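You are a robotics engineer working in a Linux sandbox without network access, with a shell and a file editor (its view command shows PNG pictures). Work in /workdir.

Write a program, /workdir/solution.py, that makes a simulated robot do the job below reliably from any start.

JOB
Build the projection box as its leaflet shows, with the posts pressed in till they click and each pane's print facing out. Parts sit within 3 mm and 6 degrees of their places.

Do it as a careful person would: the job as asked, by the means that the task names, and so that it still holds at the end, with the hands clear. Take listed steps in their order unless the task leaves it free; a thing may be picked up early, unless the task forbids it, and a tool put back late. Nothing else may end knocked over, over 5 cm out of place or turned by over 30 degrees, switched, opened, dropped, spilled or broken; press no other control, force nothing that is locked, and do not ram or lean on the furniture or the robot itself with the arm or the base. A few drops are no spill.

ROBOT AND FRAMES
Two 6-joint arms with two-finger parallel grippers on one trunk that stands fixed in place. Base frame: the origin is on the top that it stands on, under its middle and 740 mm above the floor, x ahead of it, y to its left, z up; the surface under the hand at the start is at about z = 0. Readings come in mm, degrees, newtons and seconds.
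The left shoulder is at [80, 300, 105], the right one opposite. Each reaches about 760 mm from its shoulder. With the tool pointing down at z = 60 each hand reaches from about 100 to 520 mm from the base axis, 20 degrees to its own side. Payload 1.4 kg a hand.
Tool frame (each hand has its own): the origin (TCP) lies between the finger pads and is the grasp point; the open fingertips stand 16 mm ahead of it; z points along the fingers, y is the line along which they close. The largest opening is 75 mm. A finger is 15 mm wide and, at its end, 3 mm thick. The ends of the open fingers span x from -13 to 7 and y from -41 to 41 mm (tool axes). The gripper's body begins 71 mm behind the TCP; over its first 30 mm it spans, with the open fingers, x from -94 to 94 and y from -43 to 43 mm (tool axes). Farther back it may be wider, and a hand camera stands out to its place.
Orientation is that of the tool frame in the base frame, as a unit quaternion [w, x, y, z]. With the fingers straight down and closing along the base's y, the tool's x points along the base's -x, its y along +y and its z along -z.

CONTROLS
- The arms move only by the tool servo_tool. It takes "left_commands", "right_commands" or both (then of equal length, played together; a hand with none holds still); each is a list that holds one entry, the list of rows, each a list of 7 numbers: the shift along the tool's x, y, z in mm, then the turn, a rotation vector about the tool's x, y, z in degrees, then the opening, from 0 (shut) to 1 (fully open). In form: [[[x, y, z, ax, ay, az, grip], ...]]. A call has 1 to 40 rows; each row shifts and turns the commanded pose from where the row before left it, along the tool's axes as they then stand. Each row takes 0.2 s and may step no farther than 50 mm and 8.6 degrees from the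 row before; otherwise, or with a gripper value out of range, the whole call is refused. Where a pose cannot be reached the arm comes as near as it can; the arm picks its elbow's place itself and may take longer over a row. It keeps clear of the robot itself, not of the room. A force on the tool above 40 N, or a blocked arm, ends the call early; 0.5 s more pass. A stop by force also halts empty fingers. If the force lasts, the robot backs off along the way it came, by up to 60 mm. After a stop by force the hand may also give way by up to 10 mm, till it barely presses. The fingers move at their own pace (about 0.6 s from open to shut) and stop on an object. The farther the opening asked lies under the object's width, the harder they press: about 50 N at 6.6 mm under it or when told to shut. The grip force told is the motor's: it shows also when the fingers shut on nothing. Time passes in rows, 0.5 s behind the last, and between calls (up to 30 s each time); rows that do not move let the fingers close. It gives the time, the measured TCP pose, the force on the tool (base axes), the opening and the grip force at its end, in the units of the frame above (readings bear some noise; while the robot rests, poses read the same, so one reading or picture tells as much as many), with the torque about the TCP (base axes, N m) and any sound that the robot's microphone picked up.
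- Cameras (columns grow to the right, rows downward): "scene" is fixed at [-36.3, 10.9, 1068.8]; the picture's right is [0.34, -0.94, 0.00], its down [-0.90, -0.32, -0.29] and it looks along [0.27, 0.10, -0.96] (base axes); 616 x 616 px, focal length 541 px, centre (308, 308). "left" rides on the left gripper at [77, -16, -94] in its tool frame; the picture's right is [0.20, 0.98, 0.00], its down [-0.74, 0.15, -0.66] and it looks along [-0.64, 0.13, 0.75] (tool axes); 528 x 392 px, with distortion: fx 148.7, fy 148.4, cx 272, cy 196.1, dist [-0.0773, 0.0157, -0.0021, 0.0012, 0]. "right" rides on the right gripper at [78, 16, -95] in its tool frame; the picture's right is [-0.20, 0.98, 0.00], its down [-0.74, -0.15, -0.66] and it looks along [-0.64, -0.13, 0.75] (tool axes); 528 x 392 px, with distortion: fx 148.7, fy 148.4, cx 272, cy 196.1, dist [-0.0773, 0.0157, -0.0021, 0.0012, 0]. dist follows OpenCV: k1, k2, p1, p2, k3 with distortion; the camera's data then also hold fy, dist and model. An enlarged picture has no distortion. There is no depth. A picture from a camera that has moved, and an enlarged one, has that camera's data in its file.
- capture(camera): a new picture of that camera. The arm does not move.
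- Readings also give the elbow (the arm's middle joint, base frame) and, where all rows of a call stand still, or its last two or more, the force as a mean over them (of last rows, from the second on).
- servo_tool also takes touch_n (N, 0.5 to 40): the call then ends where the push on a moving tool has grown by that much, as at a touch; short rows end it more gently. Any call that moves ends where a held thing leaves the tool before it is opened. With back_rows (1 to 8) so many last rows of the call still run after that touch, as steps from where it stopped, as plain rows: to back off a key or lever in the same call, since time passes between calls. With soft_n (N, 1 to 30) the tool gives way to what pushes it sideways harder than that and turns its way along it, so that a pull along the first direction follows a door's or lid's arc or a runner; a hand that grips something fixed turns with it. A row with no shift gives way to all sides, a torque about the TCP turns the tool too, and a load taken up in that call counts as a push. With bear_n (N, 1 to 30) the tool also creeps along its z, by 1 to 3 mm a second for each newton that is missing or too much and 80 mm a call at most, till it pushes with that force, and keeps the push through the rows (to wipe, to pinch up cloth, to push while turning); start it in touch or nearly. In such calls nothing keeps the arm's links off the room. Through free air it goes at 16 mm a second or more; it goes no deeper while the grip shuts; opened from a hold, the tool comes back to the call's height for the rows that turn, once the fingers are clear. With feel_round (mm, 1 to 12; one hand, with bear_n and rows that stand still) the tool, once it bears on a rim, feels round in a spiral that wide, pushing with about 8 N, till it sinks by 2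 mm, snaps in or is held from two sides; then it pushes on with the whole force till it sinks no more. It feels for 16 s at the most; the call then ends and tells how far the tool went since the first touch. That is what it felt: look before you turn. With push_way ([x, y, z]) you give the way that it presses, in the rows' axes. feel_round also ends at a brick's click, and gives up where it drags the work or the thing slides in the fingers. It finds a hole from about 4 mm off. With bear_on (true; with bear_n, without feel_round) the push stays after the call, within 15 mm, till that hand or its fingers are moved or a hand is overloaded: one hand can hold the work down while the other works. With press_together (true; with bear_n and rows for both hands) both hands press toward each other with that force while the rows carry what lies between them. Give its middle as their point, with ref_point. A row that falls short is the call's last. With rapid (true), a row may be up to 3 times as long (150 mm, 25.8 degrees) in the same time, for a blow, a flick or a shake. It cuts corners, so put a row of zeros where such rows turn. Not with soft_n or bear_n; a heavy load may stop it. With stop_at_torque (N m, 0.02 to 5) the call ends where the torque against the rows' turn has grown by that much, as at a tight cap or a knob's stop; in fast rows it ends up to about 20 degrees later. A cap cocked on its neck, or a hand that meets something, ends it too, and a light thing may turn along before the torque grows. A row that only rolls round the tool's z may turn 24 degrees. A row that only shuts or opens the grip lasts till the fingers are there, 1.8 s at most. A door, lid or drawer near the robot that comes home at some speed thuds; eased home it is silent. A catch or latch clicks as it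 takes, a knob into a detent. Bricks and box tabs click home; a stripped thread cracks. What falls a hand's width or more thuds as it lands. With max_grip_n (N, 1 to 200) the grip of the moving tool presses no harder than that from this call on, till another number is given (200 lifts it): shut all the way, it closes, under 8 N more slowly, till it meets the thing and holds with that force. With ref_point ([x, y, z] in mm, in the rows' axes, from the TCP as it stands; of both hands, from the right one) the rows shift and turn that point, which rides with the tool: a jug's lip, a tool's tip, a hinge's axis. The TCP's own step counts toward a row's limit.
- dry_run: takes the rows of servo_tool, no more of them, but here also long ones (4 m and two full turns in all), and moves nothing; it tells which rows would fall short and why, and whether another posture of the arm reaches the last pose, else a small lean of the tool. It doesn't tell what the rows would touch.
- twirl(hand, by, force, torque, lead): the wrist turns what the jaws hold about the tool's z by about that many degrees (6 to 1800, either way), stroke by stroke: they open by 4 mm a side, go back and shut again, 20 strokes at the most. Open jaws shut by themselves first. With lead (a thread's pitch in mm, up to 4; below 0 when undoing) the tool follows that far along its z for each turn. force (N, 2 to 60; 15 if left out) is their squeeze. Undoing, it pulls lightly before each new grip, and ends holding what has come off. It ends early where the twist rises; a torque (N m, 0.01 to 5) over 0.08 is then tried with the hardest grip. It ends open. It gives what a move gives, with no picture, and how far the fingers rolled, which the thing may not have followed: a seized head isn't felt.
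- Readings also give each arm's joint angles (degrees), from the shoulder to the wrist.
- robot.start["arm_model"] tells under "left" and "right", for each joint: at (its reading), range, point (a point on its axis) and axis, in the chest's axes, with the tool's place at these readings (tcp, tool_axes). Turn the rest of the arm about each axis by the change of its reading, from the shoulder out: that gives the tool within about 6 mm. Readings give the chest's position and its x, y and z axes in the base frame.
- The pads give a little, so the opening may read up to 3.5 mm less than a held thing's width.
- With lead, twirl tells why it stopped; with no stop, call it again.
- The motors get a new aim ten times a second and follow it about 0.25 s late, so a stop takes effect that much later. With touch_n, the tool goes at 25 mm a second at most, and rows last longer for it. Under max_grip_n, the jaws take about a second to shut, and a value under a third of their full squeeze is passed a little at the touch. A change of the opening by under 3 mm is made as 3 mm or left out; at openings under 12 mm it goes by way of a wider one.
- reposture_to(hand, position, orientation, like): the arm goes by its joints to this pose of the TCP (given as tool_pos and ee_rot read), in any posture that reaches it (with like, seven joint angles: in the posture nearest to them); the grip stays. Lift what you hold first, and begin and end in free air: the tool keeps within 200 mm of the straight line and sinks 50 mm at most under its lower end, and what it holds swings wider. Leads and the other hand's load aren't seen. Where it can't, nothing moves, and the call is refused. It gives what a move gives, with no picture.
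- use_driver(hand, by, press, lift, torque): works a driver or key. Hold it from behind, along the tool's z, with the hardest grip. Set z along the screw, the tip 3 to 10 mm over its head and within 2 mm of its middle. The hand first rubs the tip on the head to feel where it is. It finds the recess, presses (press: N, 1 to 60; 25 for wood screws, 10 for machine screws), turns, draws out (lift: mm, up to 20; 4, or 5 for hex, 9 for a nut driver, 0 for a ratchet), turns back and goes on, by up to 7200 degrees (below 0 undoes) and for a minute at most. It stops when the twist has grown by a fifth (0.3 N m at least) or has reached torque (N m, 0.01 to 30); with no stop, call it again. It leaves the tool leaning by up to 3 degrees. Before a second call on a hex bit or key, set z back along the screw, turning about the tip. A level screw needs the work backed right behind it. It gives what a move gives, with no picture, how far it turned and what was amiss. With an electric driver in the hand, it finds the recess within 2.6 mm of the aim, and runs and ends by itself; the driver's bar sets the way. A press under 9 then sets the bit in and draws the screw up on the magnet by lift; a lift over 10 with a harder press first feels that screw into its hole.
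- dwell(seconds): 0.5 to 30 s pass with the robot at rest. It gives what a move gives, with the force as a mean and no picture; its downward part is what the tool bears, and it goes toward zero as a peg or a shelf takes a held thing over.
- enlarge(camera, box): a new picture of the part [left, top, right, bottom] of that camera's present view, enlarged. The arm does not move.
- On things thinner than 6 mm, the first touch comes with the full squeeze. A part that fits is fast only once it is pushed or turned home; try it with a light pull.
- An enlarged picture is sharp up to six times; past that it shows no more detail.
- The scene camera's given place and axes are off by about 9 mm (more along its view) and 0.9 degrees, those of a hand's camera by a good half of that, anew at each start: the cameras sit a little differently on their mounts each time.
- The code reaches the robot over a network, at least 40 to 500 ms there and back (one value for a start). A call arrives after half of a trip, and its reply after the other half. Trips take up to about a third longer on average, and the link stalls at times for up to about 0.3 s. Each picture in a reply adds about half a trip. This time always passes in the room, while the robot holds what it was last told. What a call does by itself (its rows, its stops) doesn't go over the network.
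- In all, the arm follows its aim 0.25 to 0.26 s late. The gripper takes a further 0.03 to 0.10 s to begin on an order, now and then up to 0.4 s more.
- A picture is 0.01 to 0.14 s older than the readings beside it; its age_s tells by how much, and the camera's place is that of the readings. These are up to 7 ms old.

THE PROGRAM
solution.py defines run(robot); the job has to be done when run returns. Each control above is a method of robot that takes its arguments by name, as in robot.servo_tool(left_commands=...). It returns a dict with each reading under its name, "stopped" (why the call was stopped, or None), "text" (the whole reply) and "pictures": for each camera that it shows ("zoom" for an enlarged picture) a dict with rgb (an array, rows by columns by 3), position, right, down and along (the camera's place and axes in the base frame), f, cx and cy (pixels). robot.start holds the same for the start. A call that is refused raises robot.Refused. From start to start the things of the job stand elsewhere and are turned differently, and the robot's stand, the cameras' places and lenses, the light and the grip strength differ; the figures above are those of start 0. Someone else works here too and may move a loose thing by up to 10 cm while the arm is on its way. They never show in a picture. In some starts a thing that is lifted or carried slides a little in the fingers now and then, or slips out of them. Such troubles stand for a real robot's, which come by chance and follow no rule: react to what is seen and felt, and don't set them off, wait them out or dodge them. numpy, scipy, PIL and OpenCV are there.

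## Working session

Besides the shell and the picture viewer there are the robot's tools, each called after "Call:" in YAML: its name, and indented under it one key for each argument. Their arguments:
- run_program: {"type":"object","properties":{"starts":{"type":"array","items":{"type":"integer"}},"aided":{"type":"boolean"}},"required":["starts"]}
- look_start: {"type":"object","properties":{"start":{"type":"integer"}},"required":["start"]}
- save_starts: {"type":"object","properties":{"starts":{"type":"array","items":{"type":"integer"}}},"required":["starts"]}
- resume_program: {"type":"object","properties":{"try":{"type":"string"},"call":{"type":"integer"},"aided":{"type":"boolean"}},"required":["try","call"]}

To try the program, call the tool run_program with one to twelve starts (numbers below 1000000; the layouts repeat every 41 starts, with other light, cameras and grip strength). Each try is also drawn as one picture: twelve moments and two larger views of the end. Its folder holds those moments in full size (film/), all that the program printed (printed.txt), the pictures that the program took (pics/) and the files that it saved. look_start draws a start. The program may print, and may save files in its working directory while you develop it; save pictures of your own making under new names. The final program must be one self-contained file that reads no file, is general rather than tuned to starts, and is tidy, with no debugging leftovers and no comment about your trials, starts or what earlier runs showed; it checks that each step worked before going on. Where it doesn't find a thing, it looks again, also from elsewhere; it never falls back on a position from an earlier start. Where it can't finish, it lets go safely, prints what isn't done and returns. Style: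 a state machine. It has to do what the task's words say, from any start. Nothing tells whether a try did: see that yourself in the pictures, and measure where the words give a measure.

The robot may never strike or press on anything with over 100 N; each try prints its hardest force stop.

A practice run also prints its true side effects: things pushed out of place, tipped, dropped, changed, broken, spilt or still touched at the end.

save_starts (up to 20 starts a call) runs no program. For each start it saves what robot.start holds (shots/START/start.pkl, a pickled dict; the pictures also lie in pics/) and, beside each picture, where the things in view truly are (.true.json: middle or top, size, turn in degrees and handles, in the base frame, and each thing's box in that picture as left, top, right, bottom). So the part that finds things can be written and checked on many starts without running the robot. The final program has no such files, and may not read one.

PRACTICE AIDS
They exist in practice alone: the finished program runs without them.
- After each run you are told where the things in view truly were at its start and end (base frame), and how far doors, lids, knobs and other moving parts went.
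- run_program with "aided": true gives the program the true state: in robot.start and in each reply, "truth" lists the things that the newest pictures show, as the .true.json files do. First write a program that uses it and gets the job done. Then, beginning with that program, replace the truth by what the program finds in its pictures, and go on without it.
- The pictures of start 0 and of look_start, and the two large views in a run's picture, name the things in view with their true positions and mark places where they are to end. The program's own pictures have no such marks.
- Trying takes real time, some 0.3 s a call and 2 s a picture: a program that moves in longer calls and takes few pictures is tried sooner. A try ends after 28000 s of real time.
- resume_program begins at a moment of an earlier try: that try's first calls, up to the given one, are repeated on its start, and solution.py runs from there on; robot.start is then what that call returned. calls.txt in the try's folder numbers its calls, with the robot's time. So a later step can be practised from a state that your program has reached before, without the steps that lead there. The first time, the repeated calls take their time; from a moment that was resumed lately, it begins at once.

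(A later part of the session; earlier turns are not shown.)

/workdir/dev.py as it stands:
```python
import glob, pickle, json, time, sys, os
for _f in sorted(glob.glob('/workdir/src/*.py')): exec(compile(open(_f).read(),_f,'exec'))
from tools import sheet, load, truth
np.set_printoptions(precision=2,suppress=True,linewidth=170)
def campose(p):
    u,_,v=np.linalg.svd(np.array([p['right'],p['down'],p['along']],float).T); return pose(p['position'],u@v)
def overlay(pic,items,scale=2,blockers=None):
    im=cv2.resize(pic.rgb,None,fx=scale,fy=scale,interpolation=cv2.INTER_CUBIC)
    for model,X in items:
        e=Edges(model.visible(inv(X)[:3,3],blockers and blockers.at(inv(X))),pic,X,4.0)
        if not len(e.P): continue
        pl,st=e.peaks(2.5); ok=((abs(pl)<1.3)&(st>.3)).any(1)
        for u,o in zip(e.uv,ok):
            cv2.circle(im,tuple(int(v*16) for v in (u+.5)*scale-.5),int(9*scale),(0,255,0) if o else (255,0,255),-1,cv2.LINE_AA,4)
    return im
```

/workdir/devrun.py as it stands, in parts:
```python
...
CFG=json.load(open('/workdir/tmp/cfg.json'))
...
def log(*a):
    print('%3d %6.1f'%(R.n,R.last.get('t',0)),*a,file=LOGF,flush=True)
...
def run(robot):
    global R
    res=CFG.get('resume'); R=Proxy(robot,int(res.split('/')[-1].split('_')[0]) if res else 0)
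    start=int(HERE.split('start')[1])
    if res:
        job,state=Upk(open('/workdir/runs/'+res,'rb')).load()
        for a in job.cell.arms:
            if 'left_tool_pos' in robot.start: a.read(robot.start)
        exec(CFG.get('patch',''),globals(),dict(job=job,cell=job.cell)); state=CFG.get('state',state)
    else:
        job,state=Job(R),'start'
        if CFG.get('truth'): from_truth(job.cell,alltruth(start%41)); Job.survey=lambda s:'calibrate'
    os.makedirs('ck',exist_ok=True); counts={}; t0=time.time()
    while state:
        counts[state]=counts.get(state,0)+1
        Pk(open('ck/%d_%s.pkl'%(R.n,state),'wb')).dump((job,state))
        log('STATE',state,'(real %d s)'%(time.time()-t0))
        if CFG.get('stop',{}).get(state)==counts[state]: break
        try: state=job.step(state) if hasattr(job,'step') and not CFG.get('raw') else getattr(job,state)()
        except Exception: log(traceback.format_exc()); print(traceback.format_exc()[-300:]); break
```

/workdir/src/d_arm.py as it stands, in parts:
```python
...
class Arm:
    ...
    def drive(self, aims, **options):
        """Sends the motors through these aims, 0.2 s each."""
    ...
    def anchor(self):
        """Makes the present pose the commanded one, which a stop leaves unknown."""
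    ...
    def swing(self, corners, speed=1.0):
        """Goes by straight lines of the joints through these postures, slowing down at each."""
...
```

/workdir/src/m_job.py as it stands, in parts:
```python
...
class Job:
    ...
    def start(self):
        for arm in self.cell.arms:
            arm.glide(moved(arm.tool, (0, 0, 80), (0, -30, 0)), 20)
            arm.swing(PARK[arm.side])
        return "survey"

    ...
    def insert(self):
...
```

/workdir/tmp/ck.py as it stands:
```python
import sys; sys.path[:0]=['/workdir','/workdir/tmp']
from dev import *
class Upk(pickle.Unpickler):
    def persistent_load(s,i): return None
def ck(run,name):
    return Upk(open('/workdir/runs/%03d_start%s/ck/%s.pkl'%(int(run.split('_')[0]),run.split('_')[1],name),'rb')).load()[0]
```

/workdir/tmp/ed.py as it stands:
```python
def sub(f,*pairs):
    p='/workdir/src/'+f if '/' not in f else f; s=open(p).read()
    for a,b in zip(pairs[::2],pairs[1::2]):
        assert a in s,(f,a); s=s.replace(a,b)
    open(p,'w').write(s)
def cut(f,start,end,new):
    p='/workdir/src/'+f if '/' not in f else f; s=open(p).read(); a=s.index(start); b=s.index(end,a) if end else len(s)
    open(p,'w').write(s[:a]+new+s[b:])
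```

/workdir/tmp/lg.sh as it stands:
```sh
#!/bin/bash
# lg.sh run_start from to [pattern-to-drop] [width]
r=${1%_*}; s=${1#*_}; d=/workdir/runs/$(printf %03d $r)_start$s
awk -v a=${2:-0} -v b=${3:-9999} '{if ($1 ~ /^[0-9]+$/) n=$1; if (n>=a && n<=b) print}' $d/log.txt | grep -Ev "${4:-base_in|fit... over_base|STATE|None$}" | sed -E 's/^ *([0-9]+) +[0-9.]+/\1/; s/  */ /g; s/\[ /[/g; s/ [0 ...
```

```bash
cd /workdir; tmp/lg.sh 34_0 287 356 "base_in|STATE|None$" 125; python3 - <<'E'
import sys; sys.path[:0]=['/workdir/tmp']
from ck import *
for r,n in (('34_6','147_insert'),('34_6','123_align'),('34_0','202_insert'),('34_0','325_insert')):
    a=ck(r,n).mounting.arm; print(r,n,a.q,a.aim-a.q,'\n',a.breakaway)
E
```

```text
287 fit086 in_hand r post share 0.78 n 525 moved [-0.1 -1.7 0.1 -0.2 0.3 0.4] d 178
287 plan post ([('r', 45, 20)], 0.5)
291 fit088 in_hand r post share 0.82 n 271 moved [-0.1 -0.4 0.8 0.7 -0.1 -0.9] d 178
291 arrive gaps [4.6 3. 61.6] rot [0.2 1. -1.3] F [-1. -7. -0.] w 19.4
293 hover gaps [7.1 2.1 13.8] rot [-0.4 -1. -0.4] F [1. -0. 0.] w 19.4
295 fit090 over_base r post share 0.79 n 708 moved [-0.3 -1. -3.5 -4.1 0.3 0.3] d 180
295 over_base right [7.9 1.8 10.3] [-4.6 -3.4 89.9] sig [0.2 0.8 1. 0.4 0.3 0.3]
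297 fit092 over_base l post share 0.82 n 746 moved [-0.8 0.9 -1.7 -0.6 -0.3 -1.4] d 220
297 over_base left [6. 1.4 12.1] [-1.3 -1.1 88.2] sig [0.3 1. 1.2 0.3 0.3 0.3]
297 gauge gaps [8.5 1.4 10.7] rot [-0.4 -2.9 -1.1] F [1. -0. 0.] w 19.4
309 align False gaps [1.5 -0.4 15.2] rot [-0.3 1.9 -2.9] F [-0. 2. 0.] w 19.4
309 align landing [[2.2, -0.6]]
311 fit094 over_base r post share 0.69 n 652 moved [-2.3 -0.8 -0.8 -4.4 0.6 1.3] d 179
311 over_base right [2.6 -2.7 14.4] [-2.6 -1.1 88.3] sig [0.2 0.9 1. 0.5 0.3 0.4]
313 fit096 over_base l post share 0.78 n 859 moved [-2.3 2. 2. 1.1 -0. -0.5] d 213
313 over_base left [-0.2 -2.5 17.3] [2.2 2.5 86.5] sig [0.3 1.1 1.1 0.4 0.3 0.3]
313 gauge gaps [2.6 -2.9 15.1] rot [-0.5 0.9 -3. ] F [-0. 2. 0.] w 19.4
325 align False gaps [3.5 -1.2 13.6] rot [0.6 3.5 -2.5] F [0. 3. 1.] w 19.4
325 align landing [[3.9, -1.3]]
326 peck False gaps [7. -2.7 9.9] rot [0.4 2.8 -2.5] F [-1. -2. 3.] w 19.4
327 press right 3.0 [154.8 157.5 15.5] [0. 3. 9.] True
327 coax False gaps [7.2 -2.9 9.5] rot [0.4 2.9 -2.4] F [0. 3. 9.] w 19.4
330 back_off gaps [6.4 -3.1 10.5] rot [0.3 3.1 -2.5] F [1. 4. 1.] w 19.4
332 fit098 over_base r post share 0.74 n 703 moved [1. 0.4 -0.8 -2.3 0.2 1.2] d 179
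332 over_base right [6.7 -2.2 9.7] [0.8 0.6 88.7] sig [0.2 0.9 1. 0.4 0.3 0.3]
334 fit100 over_base l post share 0.78 n 834 moved [0.5 1.8 -0.6 1.4 -0.2 -0.9] d 221
334 over_base left [5.3 -2.6 10. ] [4. 3.1 86.6] sig [0.3 1.1 1.1 0.4 0.3 0.3]
334 gauge gaps [5.7 -2.3 9.6] rot [0.4 2.9 -2.6] F [1. 4. 1.] w 19.4
346 align False gaps [-0.3 0.2 17.7] rot [0.9 5.5 -3.3] F [0. 1. 0.] w 19.4
346 align landing [[0.8, -0.1]]
347 peck False gaps [2.6 -1.3 9.6] rot [0.5 4.4 -3.3] F [-1. -1. 1.] w 19.4
348 press right 3.0 [156.8 161. 11.1] [0. 2. 5.] True
348 coax True gaps [4. -0.4 5.1] rot [0.8 4.1 -3.1] F [0. 2. 5.] w 19.4
349 lower gaps [4. -0.8 0.9] rot [-0.5 0. -1. ] F [-1. -5. -0.] w 19.4
350 press right 10 [156.5 159.2 2.3] [0. 3. 13.] False
351 press right 17 [155.9 155.3 -1.2] [-1. 2. 20.] False
352 press right 24 [155.4 153.6 -6.6] [-1. 2. 26.] False
353 press right 31 [155.3 153.3 -8.8] [-1. 4. 34.] False
354 press False gaps [2.7 -0. -2.6] rot [-0.2 0.6 -1.7] F [-1. 4. 8.] w 19.4
355 fingers right 34.0 34.2 [0. 1. 1.]
356 plan green pane ([('r', 46, 34), ('l', 135, 150), ('r', 104, 39)], 8.3)
34_6 147_insert [ 46.38  -9.18 115.63  44.72  98.55  14.13] [-0.15 -0.01 -0.02 -0.    0.14 -0.03] 
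 [[ 0.35  0.91  1.05  0.52  1.82  1.63]
 [ 0.35  0.81  1.05  0.9   0.74 -0.25]]
34_6 123_align [ 41.8   -9.16 107.06  53.74  93.29  16.08] [-0.71 -0.12 -0.34 -0.23  0.05 -0.24] 
 [[ 0.35  0.92  1.05  0.67  1.82  1.01]
 [ 0.35  0.79  1.05  0.7   0.98 -0.01]]
34_0 202_insert [ 29.89 -17.98 121.33  57.61 108.01  35.41] [ 0.09 -0.02 -0.01  0.01 -0.    0.07] 
 [[ 0.35  0.69  1.05  0.85  0.94 -0.14]
 [ 0.35  0.41  1.05  1.55  0.84  2.1 ]]
34_0 325_insert [ 77.46  28.42  69.44  55.54  79.   -15.52] [ 0.02  0.07 -0.84 -0.08 -0.01  0.01] 
 [[0.35 1.27 1.05 0.46 0.67 0.46]
 [0.35 0.83 1.05 0.7  0.75 1.34]]
```

```bash
cd /workdir; cat > tmp/x2.py <<'E'
def neutral(a):
    q0=a.q.copy(); out=[]
    for s in (1,-1,1,-1):
        a.drive(list(np.linspace(a.aim,q0+s*3,8)[1:])+[q0+s*3]); out.append(a.aim-a.q)
    a.drive([q0]*3); out=np.array(out)
    log(a.name,'q',q0.round(),'neutral',out.mean(0),'lag',(out[0]+out[2]-out[1]-out[3])/4)
def xp(job):
    job.start()
    for a in job.cell.arms:
        neutral(a); a.swing([50,5,70,50,80,-15]); neutral(a); a.anchor(); neutral(a); a.swing([20,-10,90,20,120,60]); neutral(a); a.swing(PARK[a.side]); neutral(a)
Job.xp=xp
E
python3 - <<'E'
import sys; sys.path.insert(0,'/workdir/tmp')
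from ed import *
sub('/workdir/devrun.py',"    os.makedirs('ck'","    if not res and 'patch' in CFG: exec(CFG['patch'],globals(),dict(job=job,cell=job.cell)); state=CFG.get('state',state)\n    os.makedirs('ck'")
E
echo '{"truth":1,"patch":"exec(open(\"/workdir/tmp/x2.py\").read(),globals())","state":"xp"}' > tmp/cfg.json
```

```text
(no output)
```

Call:
run_program:
  starts: [0,6]
  aided: true

```text
start 0: the program ran to its end; ended at 151 s after 62 calls; force stops 0; side effects: none; picture: runs/035_start0/film.png
truly, at the start (base frame, mm): projection base middle [217.0, 118.0, 15.0], turned -81.0 degrees; orange step block middle [189.0, 394.0, 35.0], turned -72.0 degrees; orange round boss middle [326.0, 329.0, 28.0], turned 105.0 degrees; blue pane middle [306.0, -189.0, 57.0], turned -95.0 degrees; green pane middle [391.0, -197.0, 57.0], turned -95.0 degrees; yellow pane middle [346.0, 542.0, 23.0], turned -139.0 degrees; grooved post middle [225.0, -101.0, 70.0], turned -95.0 degrees; grooved post middle [220.0, -161.0, 70.0], turned -95.0 degrees; grooved post middle [214.0, -221.0, 70.0], turned -95.0 degrees; grooved post middle [209.0, -281.0, 70.0], turned -95.0 degrees; parts board middle [332.0, -201.0, 14.0], turned -95.0 degrees; parts board middle [302.0, 454.0, 13.0], turned -81.0 degrees; projection box leaflet middle [619.0, 104.0, 133.0], turned -91.0 degrees
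truly, at the end (base frame, mm): projection base middle [217.0, 118.0, 15.0], turned -81.0 degrees; orange step block middle [189.0, 394.0, 35.0], turned -72.0 degrees; orange round boss middle [326.0, 329.0, 28.0], turned 105.0 degrees; blue pane middle [306.0, -189.0, 57.0], turned -95.0 degrees; green pane middle [391.0, -197.0, 57.0], turned -95.0 degrees; yellow pane middle [346.0, 542.0, 23.0], turned -139.0 degrees; grooved post middle [225.0, -101.0, 70.0], turned -95.0 degrees; grooved post middle [220.0, -161.0, 70.0], turned -95.0 degrees; grooved post middle [214.0, -221.0, 70.0], turned -95.0 degrees; grooved post middle [209.0, -281.0, 70.0], turned -95.0 degrees; parts board middle [332.0, -201.0, 14.0], turned -95.0 degrees; parts board middle [302.0, 454.0, 13.0], turned -81.0 degrees

start 6: the program ran to its end; ended at 143 s after 62 calls; force stops 0; side effects: none; picture: runs/035_start6/film.png
truly, at the start (base frame, mm): projection base middle [210.0, 67.0, 15.0], turned 153.0 degrees; orange step block middle [189.0, 286.0, 34.0], turned 128.0 degrees; orange round boss middle [303.0, 330.0, 28.0], turned -179.0 degrees; blue pane middle [330.0, -245.0, 57.0], turned -90.0 degrees; green pane middle [415.0, -245.0, 57.0], turned -90.0 degrees; yellow pane middle [450.0, 419.0, 26.0], turned 135.0 degrees; grooved post middle [241.0, -165.0, 70.0], turned -90.0 degrees; grooved post middle [241.0, -225.0, 70.0], turned -90.0 degrees; grooved post middle [241.0, -285.0, 70.0], turned -90.0 degrees; grooved post middle [241.0, -345.0, 70.0], turned -90.0 degrees; parts board middle [356.0, -255.0, 14.0], turned -90.0 degrees; parts board middle [356.0, 375.0, 13.0], turned -90.0 degrees; projection box leaflet middle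 [626.0, 60.0, 133.0], turned -90.0 degrees
truly, at the end (base frame, mm): projection base middle [210.0, 67.0, 15.0], turned 153.0 degrees; orange round boss middle [303.0, 330.0, 28.0], turned -179.0 degrees; blue pane middle [330.0, -245.0, 57.0], turned -90.0 degrees; green pane middle [415.0, -245.0, 57.0], turned -90.0 degrees; yellow pane middle [450.0, 419.0, 26.0], turned 135.0 degrees; grooved post middle [241.0, -165.0, 70.0], turned -90.0 degrees; grooved post middle [241.0, -225.0, 70.0], turned -90.0 degrees; grooved post middle [241.0, -285.0, 70.0], turned -90.0 degrees; grooved post middle [241.0, -345.0, 70.0], turned -90.0 degrees; parts board middle [356.0, 375.0, 13.0], turned -90.0 degrees; parts board middle [356.0, -255.0, 14.0], turned -90.0 degrees
```

```bash
cd /workdir; tmp/lg.sh 35_0 0 999 STATE 160; tmp/lg.sh 35_6 0 999 STATE 160
```

```text
9 left q [-25. -35. 95. 60. 91. -0.] neutral [0.18 0.14 -0.28 0.1 0. 0.08] lag [0.42 0.27 0.9 1.16 0.91 0.68]
15 left q [50. 5. 71. 50. 80. -15.] neutral [0.06 0.19 -0.45 0.11 0.01 -0.06] lag [0.35 0.98 0.81 1.21 0.73 0.56]
21 left q [50. 4. 71. 49. 80. -16.] neutral [-0. -0.11 0. -0.12 -0. -0.02] lag [0.42 0.84 0.91 1.23 0.76 0.61]
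27 left q [20. -10. 90. 20. 119. 59.] neutral [0.05 -0.11 0.06 -0.19 0.18 -0. ] lag [0.41 0.8 0.62 1.41 0.87 0.66]
33 left q [-25. -35. 95. 60. 90. 0.] neutral [-0.13 -0.05 -0.12 -0.01 -0.13 0.09] lag [0.45 0.31 0.79 1.22 0.96 0.61]
38 right q [-3. -35. 95. 60. 90. 0.] neutral [0.06 0.15 -0.17 -0.01 0.01 -0.01] lag [0.43 0.24 0.91 1.01 0.64 0.68]
44 right q [50. 5. 70. 50. 80. -15.] neutral [-0.03 -0.21 0.1 -0.19 0.04 0.07] lag [0.37 1.03 0.73 1.08 0.47 0.63]
50 right q [49. 4. 70. 50. 80. -15.] neutral [0.04 -0.11 -0.04 -0.09 0.05 0.04] lag [0.55 0.91 0.92 1.08 0.65 0.6 ]
56 right q [20. -10. 90. 20. 120. 60.] neutral [-0.09 0. -0.22 0.1 -0.14 -0.04] lag [0.53 0.73 0.91 1.09 0.75 0.6 ]
62 right q [-3. -35. 95. 60. 90. 0.] neutral [-0.05 0.07 -0.11 -0.04 -0.04 -0. ] lag [0.65 0.35 0.82 1.06 0.88 0.81]
9 left q [-25. -35. 95. 60. 90. -0.] neutral [0.45 0.29 -0.38 0.03 0.37 0.03] lag [0.26 0.29 0.89 1. 0.62 0.45]
15 left q [50. 4. 71. 50. 80. -15.] neutral [0.11 -0.06 -0.01 -0.21 -0.06 0.03] lag [0.43 0.96 0.71 1.13 0.86 0.48]
21 left q [50. 4. 70. 49. 80. -15.] neutral [0.04 -0.04 -0.05 -0.26 0.05 0.03] lag [0.4 0.93 0.81 1.03 0.73 0.53]
27 left q [20. -10. 91. 20. 120. 60.] neutral [-0.13 -0.07 -0.03 -0.07 -0.19 0.08] lag [0.52 0.77 0.77 1.15 0.95 0.64]
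33 left q [-24. -36. 95. 59. 91. 0.] neutral [0.04 0.24 -0.34 0.04 0.15 0.09] lag [0.06 0.23 0.9 1.04 0.37 0.36]
38 right q [-3. -35. 95. 61. 90. 0.] neutral [-0.18 0.08 -0.18 -0.1 -0.29 -0.04] lag [0.55 0.21 0.69 1.23 0.8 0.78]
44 right q [50. 5. 71. 50. 80. -15.] neutral [0.06 -0.15 -0.18 0.14 -0.03 0.01] lag [0.33 0.95 0.76 1.13 0.44 0.67]
50 right q [50. 4. 70. 49. 79. -15.] neutral [-0.06 0.14 -0.33 0.06 -0.22 -0.08] lag [0.44 0.78 0.89 1.19 0.57 0.7 ]
56 right q [20. -10. 91. 20. 120. 60.] neutral [-0.12 0.01 -0.13 -0.12 -0.19 -0.11] lag [0.51 0.59 1.02 1.1 0.73 0.7 ]
62 right q [-3. -36. 95. 60. 90. 0.] neutral [-0.87 -0.06 0.07 -0.22 -0.9 -0.49] lag [0.64 0.1 0.77 1.25 0.94 0.59]
```

```bash
cd /workdir && wc -l src/*.py && cat src/a_geometry.py src/b_vision.py
```

```text
  184 src/a_geometry.py
  277 src/b_vision.py
  167 src/c_kinematics.py
  194 src/d_arm.py
  137 src/e_space.py
  146 src/f_shapes.py
  222 src/g_cell.py
  145 src/h_plan.py
   89 src/i_hands.py
  152 src/j_mount.py
  116 src/m_job.py
 1829 total
import itertools

import cv2
import numpy as np
from scipy.optimize import least_squares
from scipy.spatial.transform import Rotation

# ----------------------------------------------------------------------------- rigid motions
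# Poses are 4 x 4 matrices in mm; a twist is a shift (mm) and a rotation vector (degrees).

EX, EY, EZ = np.eye(3)
DEG = np.pi / 180
DOWN = np.diag([-1.0, 1.0, -1.0])


def rot(v):
    return Rotation.from_rotvec(np.asarray(v, float) * DEG).as_matrix()


def rotvec(R):
    return Rotation.from_matrix(R).as_rotvec() / DEG


def about(axis, angle):
    """Rotation (or stack of rotations) about the coordinate axis 0, 1 or 2."""
    angle = np.asarray(angle, float) * DEG
    i, j = (axis + 1) % 3, (axis + 2) % 3
    R = np.zeros(angle.shape + (3, 3))
    R[..., axis, axis] = 1
    R[..., i, i] = R[..., j, j] = np.cos(angle)
    R[..., j, i] = np.sin(angle)
    R[..., i, j] = -np.sin(angle)
    return R


def pose(p=(0, 0, 0), R=np.eye(3)):
    p, R = np.asarray(p, float), np.asarray(R, float)
    T = np.zeros(np.broadcast_shapes(p.shape[:-1], R.shape[:-2]) + (4, 4))
    T[..., :3, :3], T[..., :3, 3], T[..., 3, 3] = R, p, 1
    return T


def flat(x, y, z, yaw):
    return pose((x, y, z), about(2, yaw))


def inv(T):
    R = np.swapaxes(T[..., :3, :3], -1, -2)
    return pose(-(R @ T[..., :3, 3:])[..., 0], R)


def apply(T, X):
    return np.asarray(X, float) @ np.swapaxes(T[..., :3, :3], -1, -2) + (T[..., None, :3, 3] if T.ndim > 2 else T[:3, 3])


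def step(twist):
    twist = np.asarray(twist, float)
    return pose(twist[..., :3], rot(twist[..., 3:]))


def twist(T):
    return np.concatenate([T[..., :3, 3], rotvec(T[..., :3, :3])], -1)


def offset(A, B):
    """Shift and turn from A to B, in the axes that both are given in."""
    return np.r_[B[:3, 3] - A[:3, 3], rotvec(B[:3, :3] @ A[:3, :3].T)]


def moved(T, shift=(0, 0, 0), turn=(0, 0, 0)):
    return pose(T[..., :3, 3] + shift, rot(turn) @ T[..., :3, :3])


def raised(T, height):
    return moved(T, (0, 0, height))


def between(A, B, n):
    """n poses on the straight way from A to B, B included."""
    d = offset(A, B) * (np.arange(1, n + 1) / n)[:, None]
    return pose(A[:3, 3] + d[:, :3], rot(d[:, 3:]) @ A[:3, :3])


def adjoint(T):
    """Carries a small twist in T's own frame over to the frame that T is given in."""
    R, A = T[:3, :3], np.zeros((6, 6))
    A[:3, :3] = A[3:, 3:] = R
    A[:3, 3:] = np.cross(T[:3, 3], R.T).T * DEG
    return A


def spread(*sigmas):
    """Covariance of a twist from six standard deviations, or from one for shifts and one for turns."""
    return np.diag(np.square(np.repeat(sigmas, 6 // len(sigmas)).astype(float)))


def carry(cov, T):
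    A = adjoint(T)
    return A @ cov @ A.T


def fuse(A, cov_a, B, cov_b):
    """Two estimates of a pose made one."""
    gain = cov_a @ np.linalg.inv(cov_a + cov_b)
    return A @ step(gain @ twist(inv(A) @ B)), cov_a - gain @ cov_a


def wrap(angle, period=360):
    return (angle + period / 2) % period - period / 2


def yaw_of(T):
    return np.arctan2(T[1, 0] - T[0, 1], T[0, 0] + T[1, 1]) / DEG


def tilt_of(T):
    return np.arccos(np.clip(T[2, 2], -1, 1)) / DEG


def norm(v):
    return np.linalg.norm(v, axis=-1)


def unit(v):
    return v / np.maximum(norm(v), 1e-9)[..., None]


class Boxes:
    """A set of oriented boxes."""

    def __init__(self, frames=(), halves=()):
        self.frames = np.array(frames, float).reshape(-1, 4, 4)
        self.halves = np.array(halves, float).reshape(-1, 3)

    @staticmethod
    def spanning(*corners):
        lo, hi = np.array(corners, float).reshape(-1, 2, 3).transpose(1, 0, 2)
        return Boxes(pose((lo + hi) / 2), abs(hi - lo) / 2)

    def __add__(self, other):
        return Boxes(np.r_[self.frames, other.frames], np.r_[self.halves, other.halves])

    def at(self, T):
        return Boxes(T @ self.frames, self.halves)

    def grown(self, margin):
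        return Boxes(self.frames, np.maximum(self.halves + margin, 0.01))

    def corners(self):
        signs = np.array(list(itertools.product((-1, 1), repeat=3)))
        return apply(self.frames, signs * self.halves[:, None]).reshape(-1, 3)

    def skin(self, pitch):
        """Points on the boxes' faces, at most pitch apart."""
        points = []
        for frame, half in zip(self.frames, self.halves):
            axes = [np.linspace(-h, h, int(np.ceil(2 * h / pitch)) + 1) for h in half]
            grid = np.stack(np.meshgrid(*axes), -1).reshape(-1, 3)
            points.append(apply(frame, grid[(abs(grid) > half - 1e-6).any(1)]))
        return np.concatenate(points)

    def distance(self, X):
        """Signed distance of each point to the nearest box."""
        X = np.asarray(X, np.float32)
        best = np.full(X.shape[:-1], 999, np.float32)
        for frame, half in zip(self.frames.astype(np.float32), self.halves.astype(np.float32)):
            d = abs((X - frame[:3, 3]) @ frame[:3, :3]) - half
            out = np.maximum(d, 0)
            outside = np.sqrt(out[..., 0] ** 2 + out[..., 1] ** 2 + out[..., 2] ** 2)
            inside = np.minimum(np.maximum(np.maximum(d[..., 0], d[..., 1]), d[..., 2]), 0)
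            best = np.minimum(best, outside + inside)
        return best

    def hit(self, eye, X, near, far):
        """Which of the rays from the eye through X meet a box between these fractions of the way."""
        if not len(self.frames):
            return np.zeros(len(X), bool)
        back = inv(self.frames)
        origin = apply(back, eye[None])
        ray = apply(back, X) - origin
        ray[abs(ray) < 1e-9] = 1e-9
        a, b = (-self.halves[:, None] - origin) / ray, (self.halves[:, None] - origin) / ray
        enter, leave = np.minimum(a, b).max(-1), np.maximum(a, b).min(-1)
        return (np.maximum(enter, near) < np.minimum(leave, far)).any(0)


# ----------------------------------------------------------------------------- pictures and edge models

# An edge's kind: weights on log red, green and blue that come out near 1 for "inside less outside".
DARK, BRIGHT, ORANGE, GREEN, BLUE, YELLOW, PALE_GREEN, PALE_BLUE, PALE_YELLOW, CREASE, STROKE = range(11)
GREY = np.ones(3) / 3
EDGE_WEIGHTS = np.array([-GREY / 0.25, GREY / 0.15, [3.3, -2.0, -1.3], [-3.3, 4.0, -0.7], [-3.3, 0, 3.3], [1.7, 1.7, -3.4],
                         [-6, 9, -3], [-8, 0, 8], [3.5, 3.5, -7], GREY / 0.10, GREY / 0.15], np.float32)
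GAMMA = 1.5
RANDOM = np.random.default_rng(0)


class Picture:
    """A picture without lens distortion."""

    def __init__(self, data):
        self.f = np.array([data["f"], data.get("fy", data["f"])], float)
        self.centre = np.array([data["cx"], data["cy"]]) - 0.5
        self.rgb = np.ascontiguousarray(data["rgb"])
        if data.get("dist") is not None:
            K = np.array([[self.f[0], 0, self.centre[0]], [0, self.f[1], self.centre[1]], [0, 0, 1]])
            self.rgb = cv2.undistort(self.rgb, K, np.array(data["dist"], float))
        self.size = np.array(self.rgb.shape[1::-1])
        self.blurred = {}

    def log(self, sigma):
        if sigma not in self.blurred:
            self.blurred[sigma] = np.log(cv2.GaussianBlur(self.rgb.astype(np.float32), (0, 0), sigma) + 18)
        return self.blurred[sigma]

    def project(self, X):
        return self.centre + self.f * X[..., :2] / np.maximum(X[..., 2:], 1)

    def rays(self, uv):
        uv = np.asarray(uv, float)
        return unit(np.concatenate([(uv - self.centre) / self.f, np.ones(uv.shape[:-1] + (1,))], -1))

    def holds(self, uv, margin):
        return ((uv > margin) & (uv < self.size - 1 - margin)).all(-1)

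    def read(self, uv, sigma):
        grid = uv.astype(np.float32).reshape(-1, uv.shape[-2], 2)
        return cv2.remap(self.log(sigma), grid, None, cv2.INTER_LINEAR, borderMode=cv2.BORDER_REPLICATE).reshape(uv.shape[:-1] + (3,))


class Model:
    """The edges by which a thing is recognised, as points a millimetre apart, and the solids that hide them."""

    def __init__(self):
        self.rows = np.zeros((0, 17))
        self.opaque = Boxes()
        self.rounds = []

    @staticmethod
    def _rows(P, tangent, inward, faces, kind, crease):
        return np.column_stack([P] + [np.broadcast_to(v, P.shape) for v in (tangent, inward, *faces)]
                               + [np.full(len(P), kind), np.full(len(P), crease)])

    @staticmethod
    def _line(a, b, inward, faces, kind, crease):
        a, b = np.array(a, float), np.array(b, float)
        n = max(int(norm(b - a)), 2)
        return Model._rows(a + (np.arange(1, n) / n)[:, None] * (b - a), unit(b - a), inward, faces, kind, crease)

    def line(self, a, b, inward, kind, face=(0, 0, 0)):
        """A mark on a face; one without a face shows from both sides."""
        self.rows = np.r_[self.rows, self._line(a, b, inward, (face, face), kind, kind)]

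    def outline(self, corners, kind, face=(0, 0, 0), trim=0.0):
        corners = np.array(corners, float)
        for a, b in zip(corners, np.roll(corners, -1, 0)):
            along = unit(b - a)
            inward = corners.mean(0) - a
            self.line(a + trim * along, b - trim * along, unit(inward - inward @ along * along), kind, face)

    def rectangle(self, x, y, z, kind, face=(0, 0, 0), trim=0.0):
        self.outline([(x[0], y[0], z), (x[1], y[0], z), (x[1], y[1], z), (x[0], y[1], z)], kind, face, trim)

    def circle(self, centre, radius, kind, face=(0, 0, 0), wall=0, crease=None):
        """A circle round z; with a wall, the rim of a cylinder; a negative wall puts the inside outside."""
        angle = np.linspace(0, 2 * np.pi, int(2 * np.pi * radius), endpoint=False)
        out = np.column_stack([np.cos(angle), np.sin(angle), 0 * angle])
        inward = -out - face if wall > 0 else out if wall < 0 else -out
        rows = self._rows(centre + radius * out, np.cross(EZ, out), inward, (face, out if wall > 0 else face),
                          kind, kind if crease is None else crease)
        self.rows = np.r_[self.rows, rows]

    def edge(self, a, b, faces, kind, crease=CREASE):
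        """A solid's edge between two faces: of that kind against the background, a crease where both faces show."""
        self.rows = np.r_[self.rows, self._line(a, b, -np.add(*faces), faces, kind, crease)]

    def box(self, lo, hi, kind, crease=CREASE, skip=lambda a, b: False, opaque=True):
        ends = np.array([lo, hi], float)
        for axis, i, j in itertools.product(range(3), (0, 1), (0, 1)):
            u, v = (axis + 1) % 3, (axis + 2) % 3
            a, b = ends.copy()
            a[u] = b[u] = ends[i, u]
            a[v] = b[v] = ends[j, v]
            if not skip(a, b):
                self.edge(a, b, ((2 * i - 1) * np.eye(3)[u], (2 * j - 1) * np.eye(3)[v]), kind, crease)
        if opaque:
            self.opaque += Boxes.spanning(lo, hi)

    def cylinder(self, x, y, z, radius, kind):
        """The wall of a cylinder along z."""
        self.rounds.append((np.array([x, y, 0.0]), z, radius, kind))
        half = (radius * np.cos(np.pi / 8), radius * np.sin(np.pi / 8), (z[1] - z[0]) / 2)
        self.opaque += Boxes([flat(x, y, np.mean(z), a) for a in (0, 45, 90, 135)], [half] * 4)

    def join(self, other, T):
        """Adds another model that stands upright at T."""
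        turned = (other.rows[:, 3:15].reshape(-1, 4, 3) @ T[:3, :3].T).reshape(-1, 12)
        self.rows = np.r_[self.rows, np.column_stack([apply(T, other.rows[:, :3]), turned, other.rows[:, 15:]])]
        self.rounds += [(apply(T, centre), *rest) for centre, *rest in other.rounds]
        self.opaque += other.opaque.at(T)

    def visible(self, eye, blockers=None):
        """Points, tangents, inward directions and kinds of the edges that show from the eye."""
        rows = [self.rows]
        for centre, z, radius, kind in self.rounds:
            away = (eye - centre) * (1, 1, 0)
            if norm(away) > 1.05 * radius:
                for side in (-1, 1):
                    out = about(2, side * np.arccos(radius / norm(away)) / DEG) @ unit(away)
                    foot = centre + radius * out
                    rows.append(self._line(foot + z[0] * EZ, foot + z[1] * EZ, -out, (unit(away), -unit(away)), kind, CREASE))
        rows = np.concatenate(rows)
        sight = unit(eye - rows[:, :3])
        facing = np.column_stack([(rows[:, k:k + 3] * sight).sum(1) for k in (9, 12)])
        marks = (rows[:, 9:12] == rows[:, 12:15]).all(1)
        kinds = np.where(facing.min(1) > 0, rows[:, 16], rows[:, 15]).astype(int)
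        keep = ((facing.max(1) > 0.03) | ~rows[:, 9:15].any(1)) & (kinds >= 0)
        rows, kinds, marks = rows[keep], kinds[keep], marks[keep]
        P, solid = rows[:, :3], self.opaque.grown(-0.15)
        beyond = P - 0.6 * unit(rows[:, 6:9])
        kinds[~marks & (solid + (blockers or Boxes())).hit(eye, beyond, 1.0, 9.0) & (kinds != DARK)] = CREASE
        keep = ~solid.hit(eye, P, 0.0, 0.995)
        if blockers is not None:
            keep &= ~blockers.hit(eye, P, 0.0, 0.99)
        return P[keep], rows[keep, 3:6], rows[keep, 6:9], kinds[keep]


class Edges:
    """A model's visible edges in one picture, thinned to a given spacing in pixels."""

    def __init__(self, visible, picture, X, spacing, margin=3):
        P, tangent, inward, kinds = visible
        centre = apply(X, P)
        uv = picture.project(centre)
        along = picture.project(apply(X, P + tangent)) - uv
        inside = picture.holds(uv, margin) & (centre[:, 2] > 15)
        count = np.floor(np.cumsum(np.minimum(norm(along), spacing) * inside) / spacing)
        keep = np.diff(count, prepend=0) > 0
        normal = unit(along[keep] @ np.array([[0, 1], [-1, 0]]))
        toward = picture.project(apply(X, P[keep] + inward[keep])) - uv[keep]
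        self.normal = normal * np.where((normal * toward).sum(1) < 0, -1, 1)[:, None]
        self.P, self.uv, self.kinds, self.picture = P[keep], uv[keep], kinds[keep], picture

    def strengths(self, X, sigma):
        """How strongly the blurred picture shows each edge, for a stack of poses."""
        uv = self.picture.project(apply(X, self.P))
        gap = self.normal * (1.0 + sigma)
        jump = ((self.picture.read(uv + gap, sigma) - self.picture.read(uv - gap, sigma)) * EDGE_WEIGHTS[self.kinds]).sum(-1)
        jump = np.where(self.kinds == CREASE, 0.5 * abs(jump), jump) * (self.kinds != STROKE)
        return np.tanh(jump) * self.picture.holds(uv, 0)

    def peaks(self, reach):
        """Offsets along the normal and strengths of the three best edges in the picture near each point."""
        s = np.arange(-reach - 3, reach + 3.1, 0.5)
        side = self.normal @ np.array([[0, 1], [-1, 0]])
        line = self.uv[:, None] + s[:, None] * self.normal[:, None]
        colour = sum(self.picture.read(line + k * side[:, None], 0.7) for k in (-1.5, 0, 1.5)) / 3
        level = (colour * EDGE_WEIGHTS[self.kinds][:, None]).sum(-1)
        jump = level[:, 7:-3] - level[:, 3:-7]
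        jump = np.where((self.kinds == CREASE)[:, None], abs(jump), jump)
        dip = np.minimum(level[:, 10:], level[:, :-10]) * 0.5 + (level[:, 10:] + level[:, :-10]) * 0.25 - level[:, 5:-5]
        response = np.where((self.kinds == STROKE)[:, None], dip, jump)
        a, b, c = response[:, :-2], response[:, 1:-1], response[:, 2:]
        height = np.where((b > a) & (b >= c) & (b > 0.25), b, 0)
        best = np.argsort(-np.tanh(height) * (1 - 0.5 * abs(s[6:-6]) / reach), 1)[:, :3]
        strengths = np.tanh(np.take_along_axis(height, best, 1))
        # The exact place comes from plain brightness, since the logarithm shifts an edge toward its darker side.
        rows, near = np.arange(len(best))[:, None, None], best[..., None] + np.arange(2, 11)
        light = np.exp(GAMMA * colour)
        rise = light[rows, near + 2] - light[rows, near - 2]
        slope = (rise * rise[:, :, 4:5]).sum(-1)
        slope = np.where((self.kinds == STROKE)[:, None, None], np.pad(response, ((0, 0), (5, 5)))[rows, near], slope)
        k = 2 + slope[..., 2:7].argmax(-1)[..., None]
        a, b, c = (np.take_along_axis(slope, k + d, -1)[..., 0] for d in (-1, 0, 1))
        return s[best + 2 + k[..., 0]] + 0.25 * np.clip((c - a) / np.maximum(2 * b - a - c, 1e-6), -1, 1), strengths

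    def errors(self, X):
        """How far each point has moved along its normal at pose X, and how that changes with a twist."""
        C = apply(X, self.P)
        n = self.normal * self.picture.f
        slope = np.column_stack([n, -(n * C[:, :2]).sum(1) / C[:, 2]]) / C[:, 2:] @ X[:3, :3]
        moved_by = ((self.picture.project(C) - self.uv) * self.normal).sum(1)
        return moved_by, np.column_stack([slope, np.cross(self.P, slope) * DEG])


class Fit:
    """A pose in the camera's frame, its covariance, the number of edge points in view and the share of them found."""

    def __init__(self, X, cov, count, share, doubt):
        self.X, self.cov, self.count, self.share, self.doubt = X, cov, count, share, doubt
        self.score = share * min(count / 60, 1) ** 0.5 - 0.004 * doubt

    def error(self):
        """The covariance with what the edges' residuals do not tell: above all, distance is less sure."""
        ray = np.r_[inv(self.X)[:3, 3], 0, 0, 0]
        return 3 * self.cov + spread(0.2, 0.25) + np.outer(ray, ray) * 0.007 ** 2


def refine(model, pictures, X, prior, cov, blockers, reaches):
    """Pulls the model's edges onto the pictures' edges."""
    pull = np.linalg.inv(cov)
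    information, count, share = pull, 0, 0.0
    for reach in reaches:
        visible = model.visible(inv(X)[:3, 3], blockers and blockers.at(inv(X)))
        sets = [e for e in (Edges(visible, p, X, 4.0 if reach < 5 else 6.0) for p in pictures) if len(e.P)]
        if not sets:
            return Fit(X, cov, 0, 0.0, 0.0)
        places, strengths = (np.concatenate(v) for v in zip(*(e.peaks(reach) for e in sets)))
        for sigma in np.maximum(reach * np.array([0.55, 0.4, 0.3, 0.25]), 0.7):
            moved_by, J = (np.concatenate(v) for v in zip(*(e.errors(X) for e in sets)))
            gaps = places - moved_by[:, None]
            votes = strengths ** 2 * np.exp(-0.5 * (gaps / sigma) ** 2)
            total = votes.sum(1)
            gap = (votes * gaps).sum(1) / np.maximum(total, 1e-9)
            weight = total / (total + 0.15) / max(1.2, 0.6 * sigma) ** 2
            information = pull + J.T @ (J * weight[:, None])
            X = X @ step(np.linalg.solve(information, J.T @ (weight * gap) - pull @ twist(inv(prior) @ X)))
        count, share = len(gap), float(((abs(gaps) < 1.3) & (strengths > 0.3)).any(1).mean())
    away = twist(inv(prior) @ X)
    return Fit(X, np.linalg.inv(information), count, share, away @ pull @ away)


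def search(model, picture, prior, cov, blockers, keep, tries):
    """The few most promising poses round a prior, by sampling ever closer round the best so far."""
    edges = Edges(model.visible(inv(prior)[:3, 3], blockers and blockers.at(inv(prior))), picture, prior, 4.0, -40)
    if len(edges.P) < 8:
        return []
    pick = np.linspace(0, len(edges.P) - 1, min(len(edges.P), 110)).astype(int)
    edges.P, edges.uv, edges.normal, edges.kinds = edges.P[pick], edges.uv[pick], edges.normal[pick], edges.kinds[pick]
    root = np.linalg.cholesky(cov)
    J = edges.errors(prior)[1] @ root
    effects, axes = np.linalg.eigh(J.T @ J / len(J))
    effects = np.sqrt(np.maximum(effects, 1e-9))
    if effects[-1] < 1.5:
        return [(1.0, prior)]
    seeds, scale = np.zeros((1, 6)), np.full(6, 1.2)
    for sigma in [s for s in (9, 5, 3) if s < 0.5 * effects[-1]] + [1.5]:
        z = np.r_[seeds, seeds[RANDOM.integers(len(seeds), size=tries)] + (RANDOM.normal(size=(tries, 6)) * scale) @ axes.T]
        scores = edges.strengths(prior @ step(z @ root.T), sigma).mean(1) - 0.004 * (z ** 2).sum(1)
        order = np.argsort(-scores)[:tries // 25]
        seeds, scores, scale = z[order], scores[order], np.minimum(0.6 * sigma / effects, 0.6)
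    chosen = []
    for k, seed in enumerate(seeds):
        if len(chosen) < keep and all(norm((seed - seeds[c]) @ axes * effects) > 3 for c in chosen):
            chosen.append(k)
    return [(scores[k], prior @ step(root @ seeds[k])) for k in chosen]


def fit(model, pictures, priors, cov, blockers=None, keep=4, tries=1200):
    """The best fit near any of the priors; the first picture is the widest. All poses are in the camera's frame."""
    def rough(X, prior):
        return refine(model, pictures[:1], X, prior, cov, blockers, (7, 4, 2.5)), prior

    starts = [(score, X, prior) for prior in priors for score, X in search(model, pictures[0], prior, cov, blockers, keep, tries)]
    starts = sorted(starts, key=lambda s: -s[0])[:keep + len(priors) // 3]
    fits = [rough(X, prior) for _, X, prior in starts + [(0.0, priors[0], priors[0])] * (len(priors) == 1 or not starts)]
    best, prior = max(fits, key=lambda r: r[0].score)
    if best.share < 0.93:
        fits += [rough(X, prior) for _, X in search(model, pictures[0], best.X, cov / 4, blockers, keep, tries)]
        best, prior = max(fits, key=lambda r: r[0].score)
    return refine(model, pictures, best.X, prior, cov, blockers, (5, 3, 2.5) if len(pictures) > 1 else (2.5,))
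```

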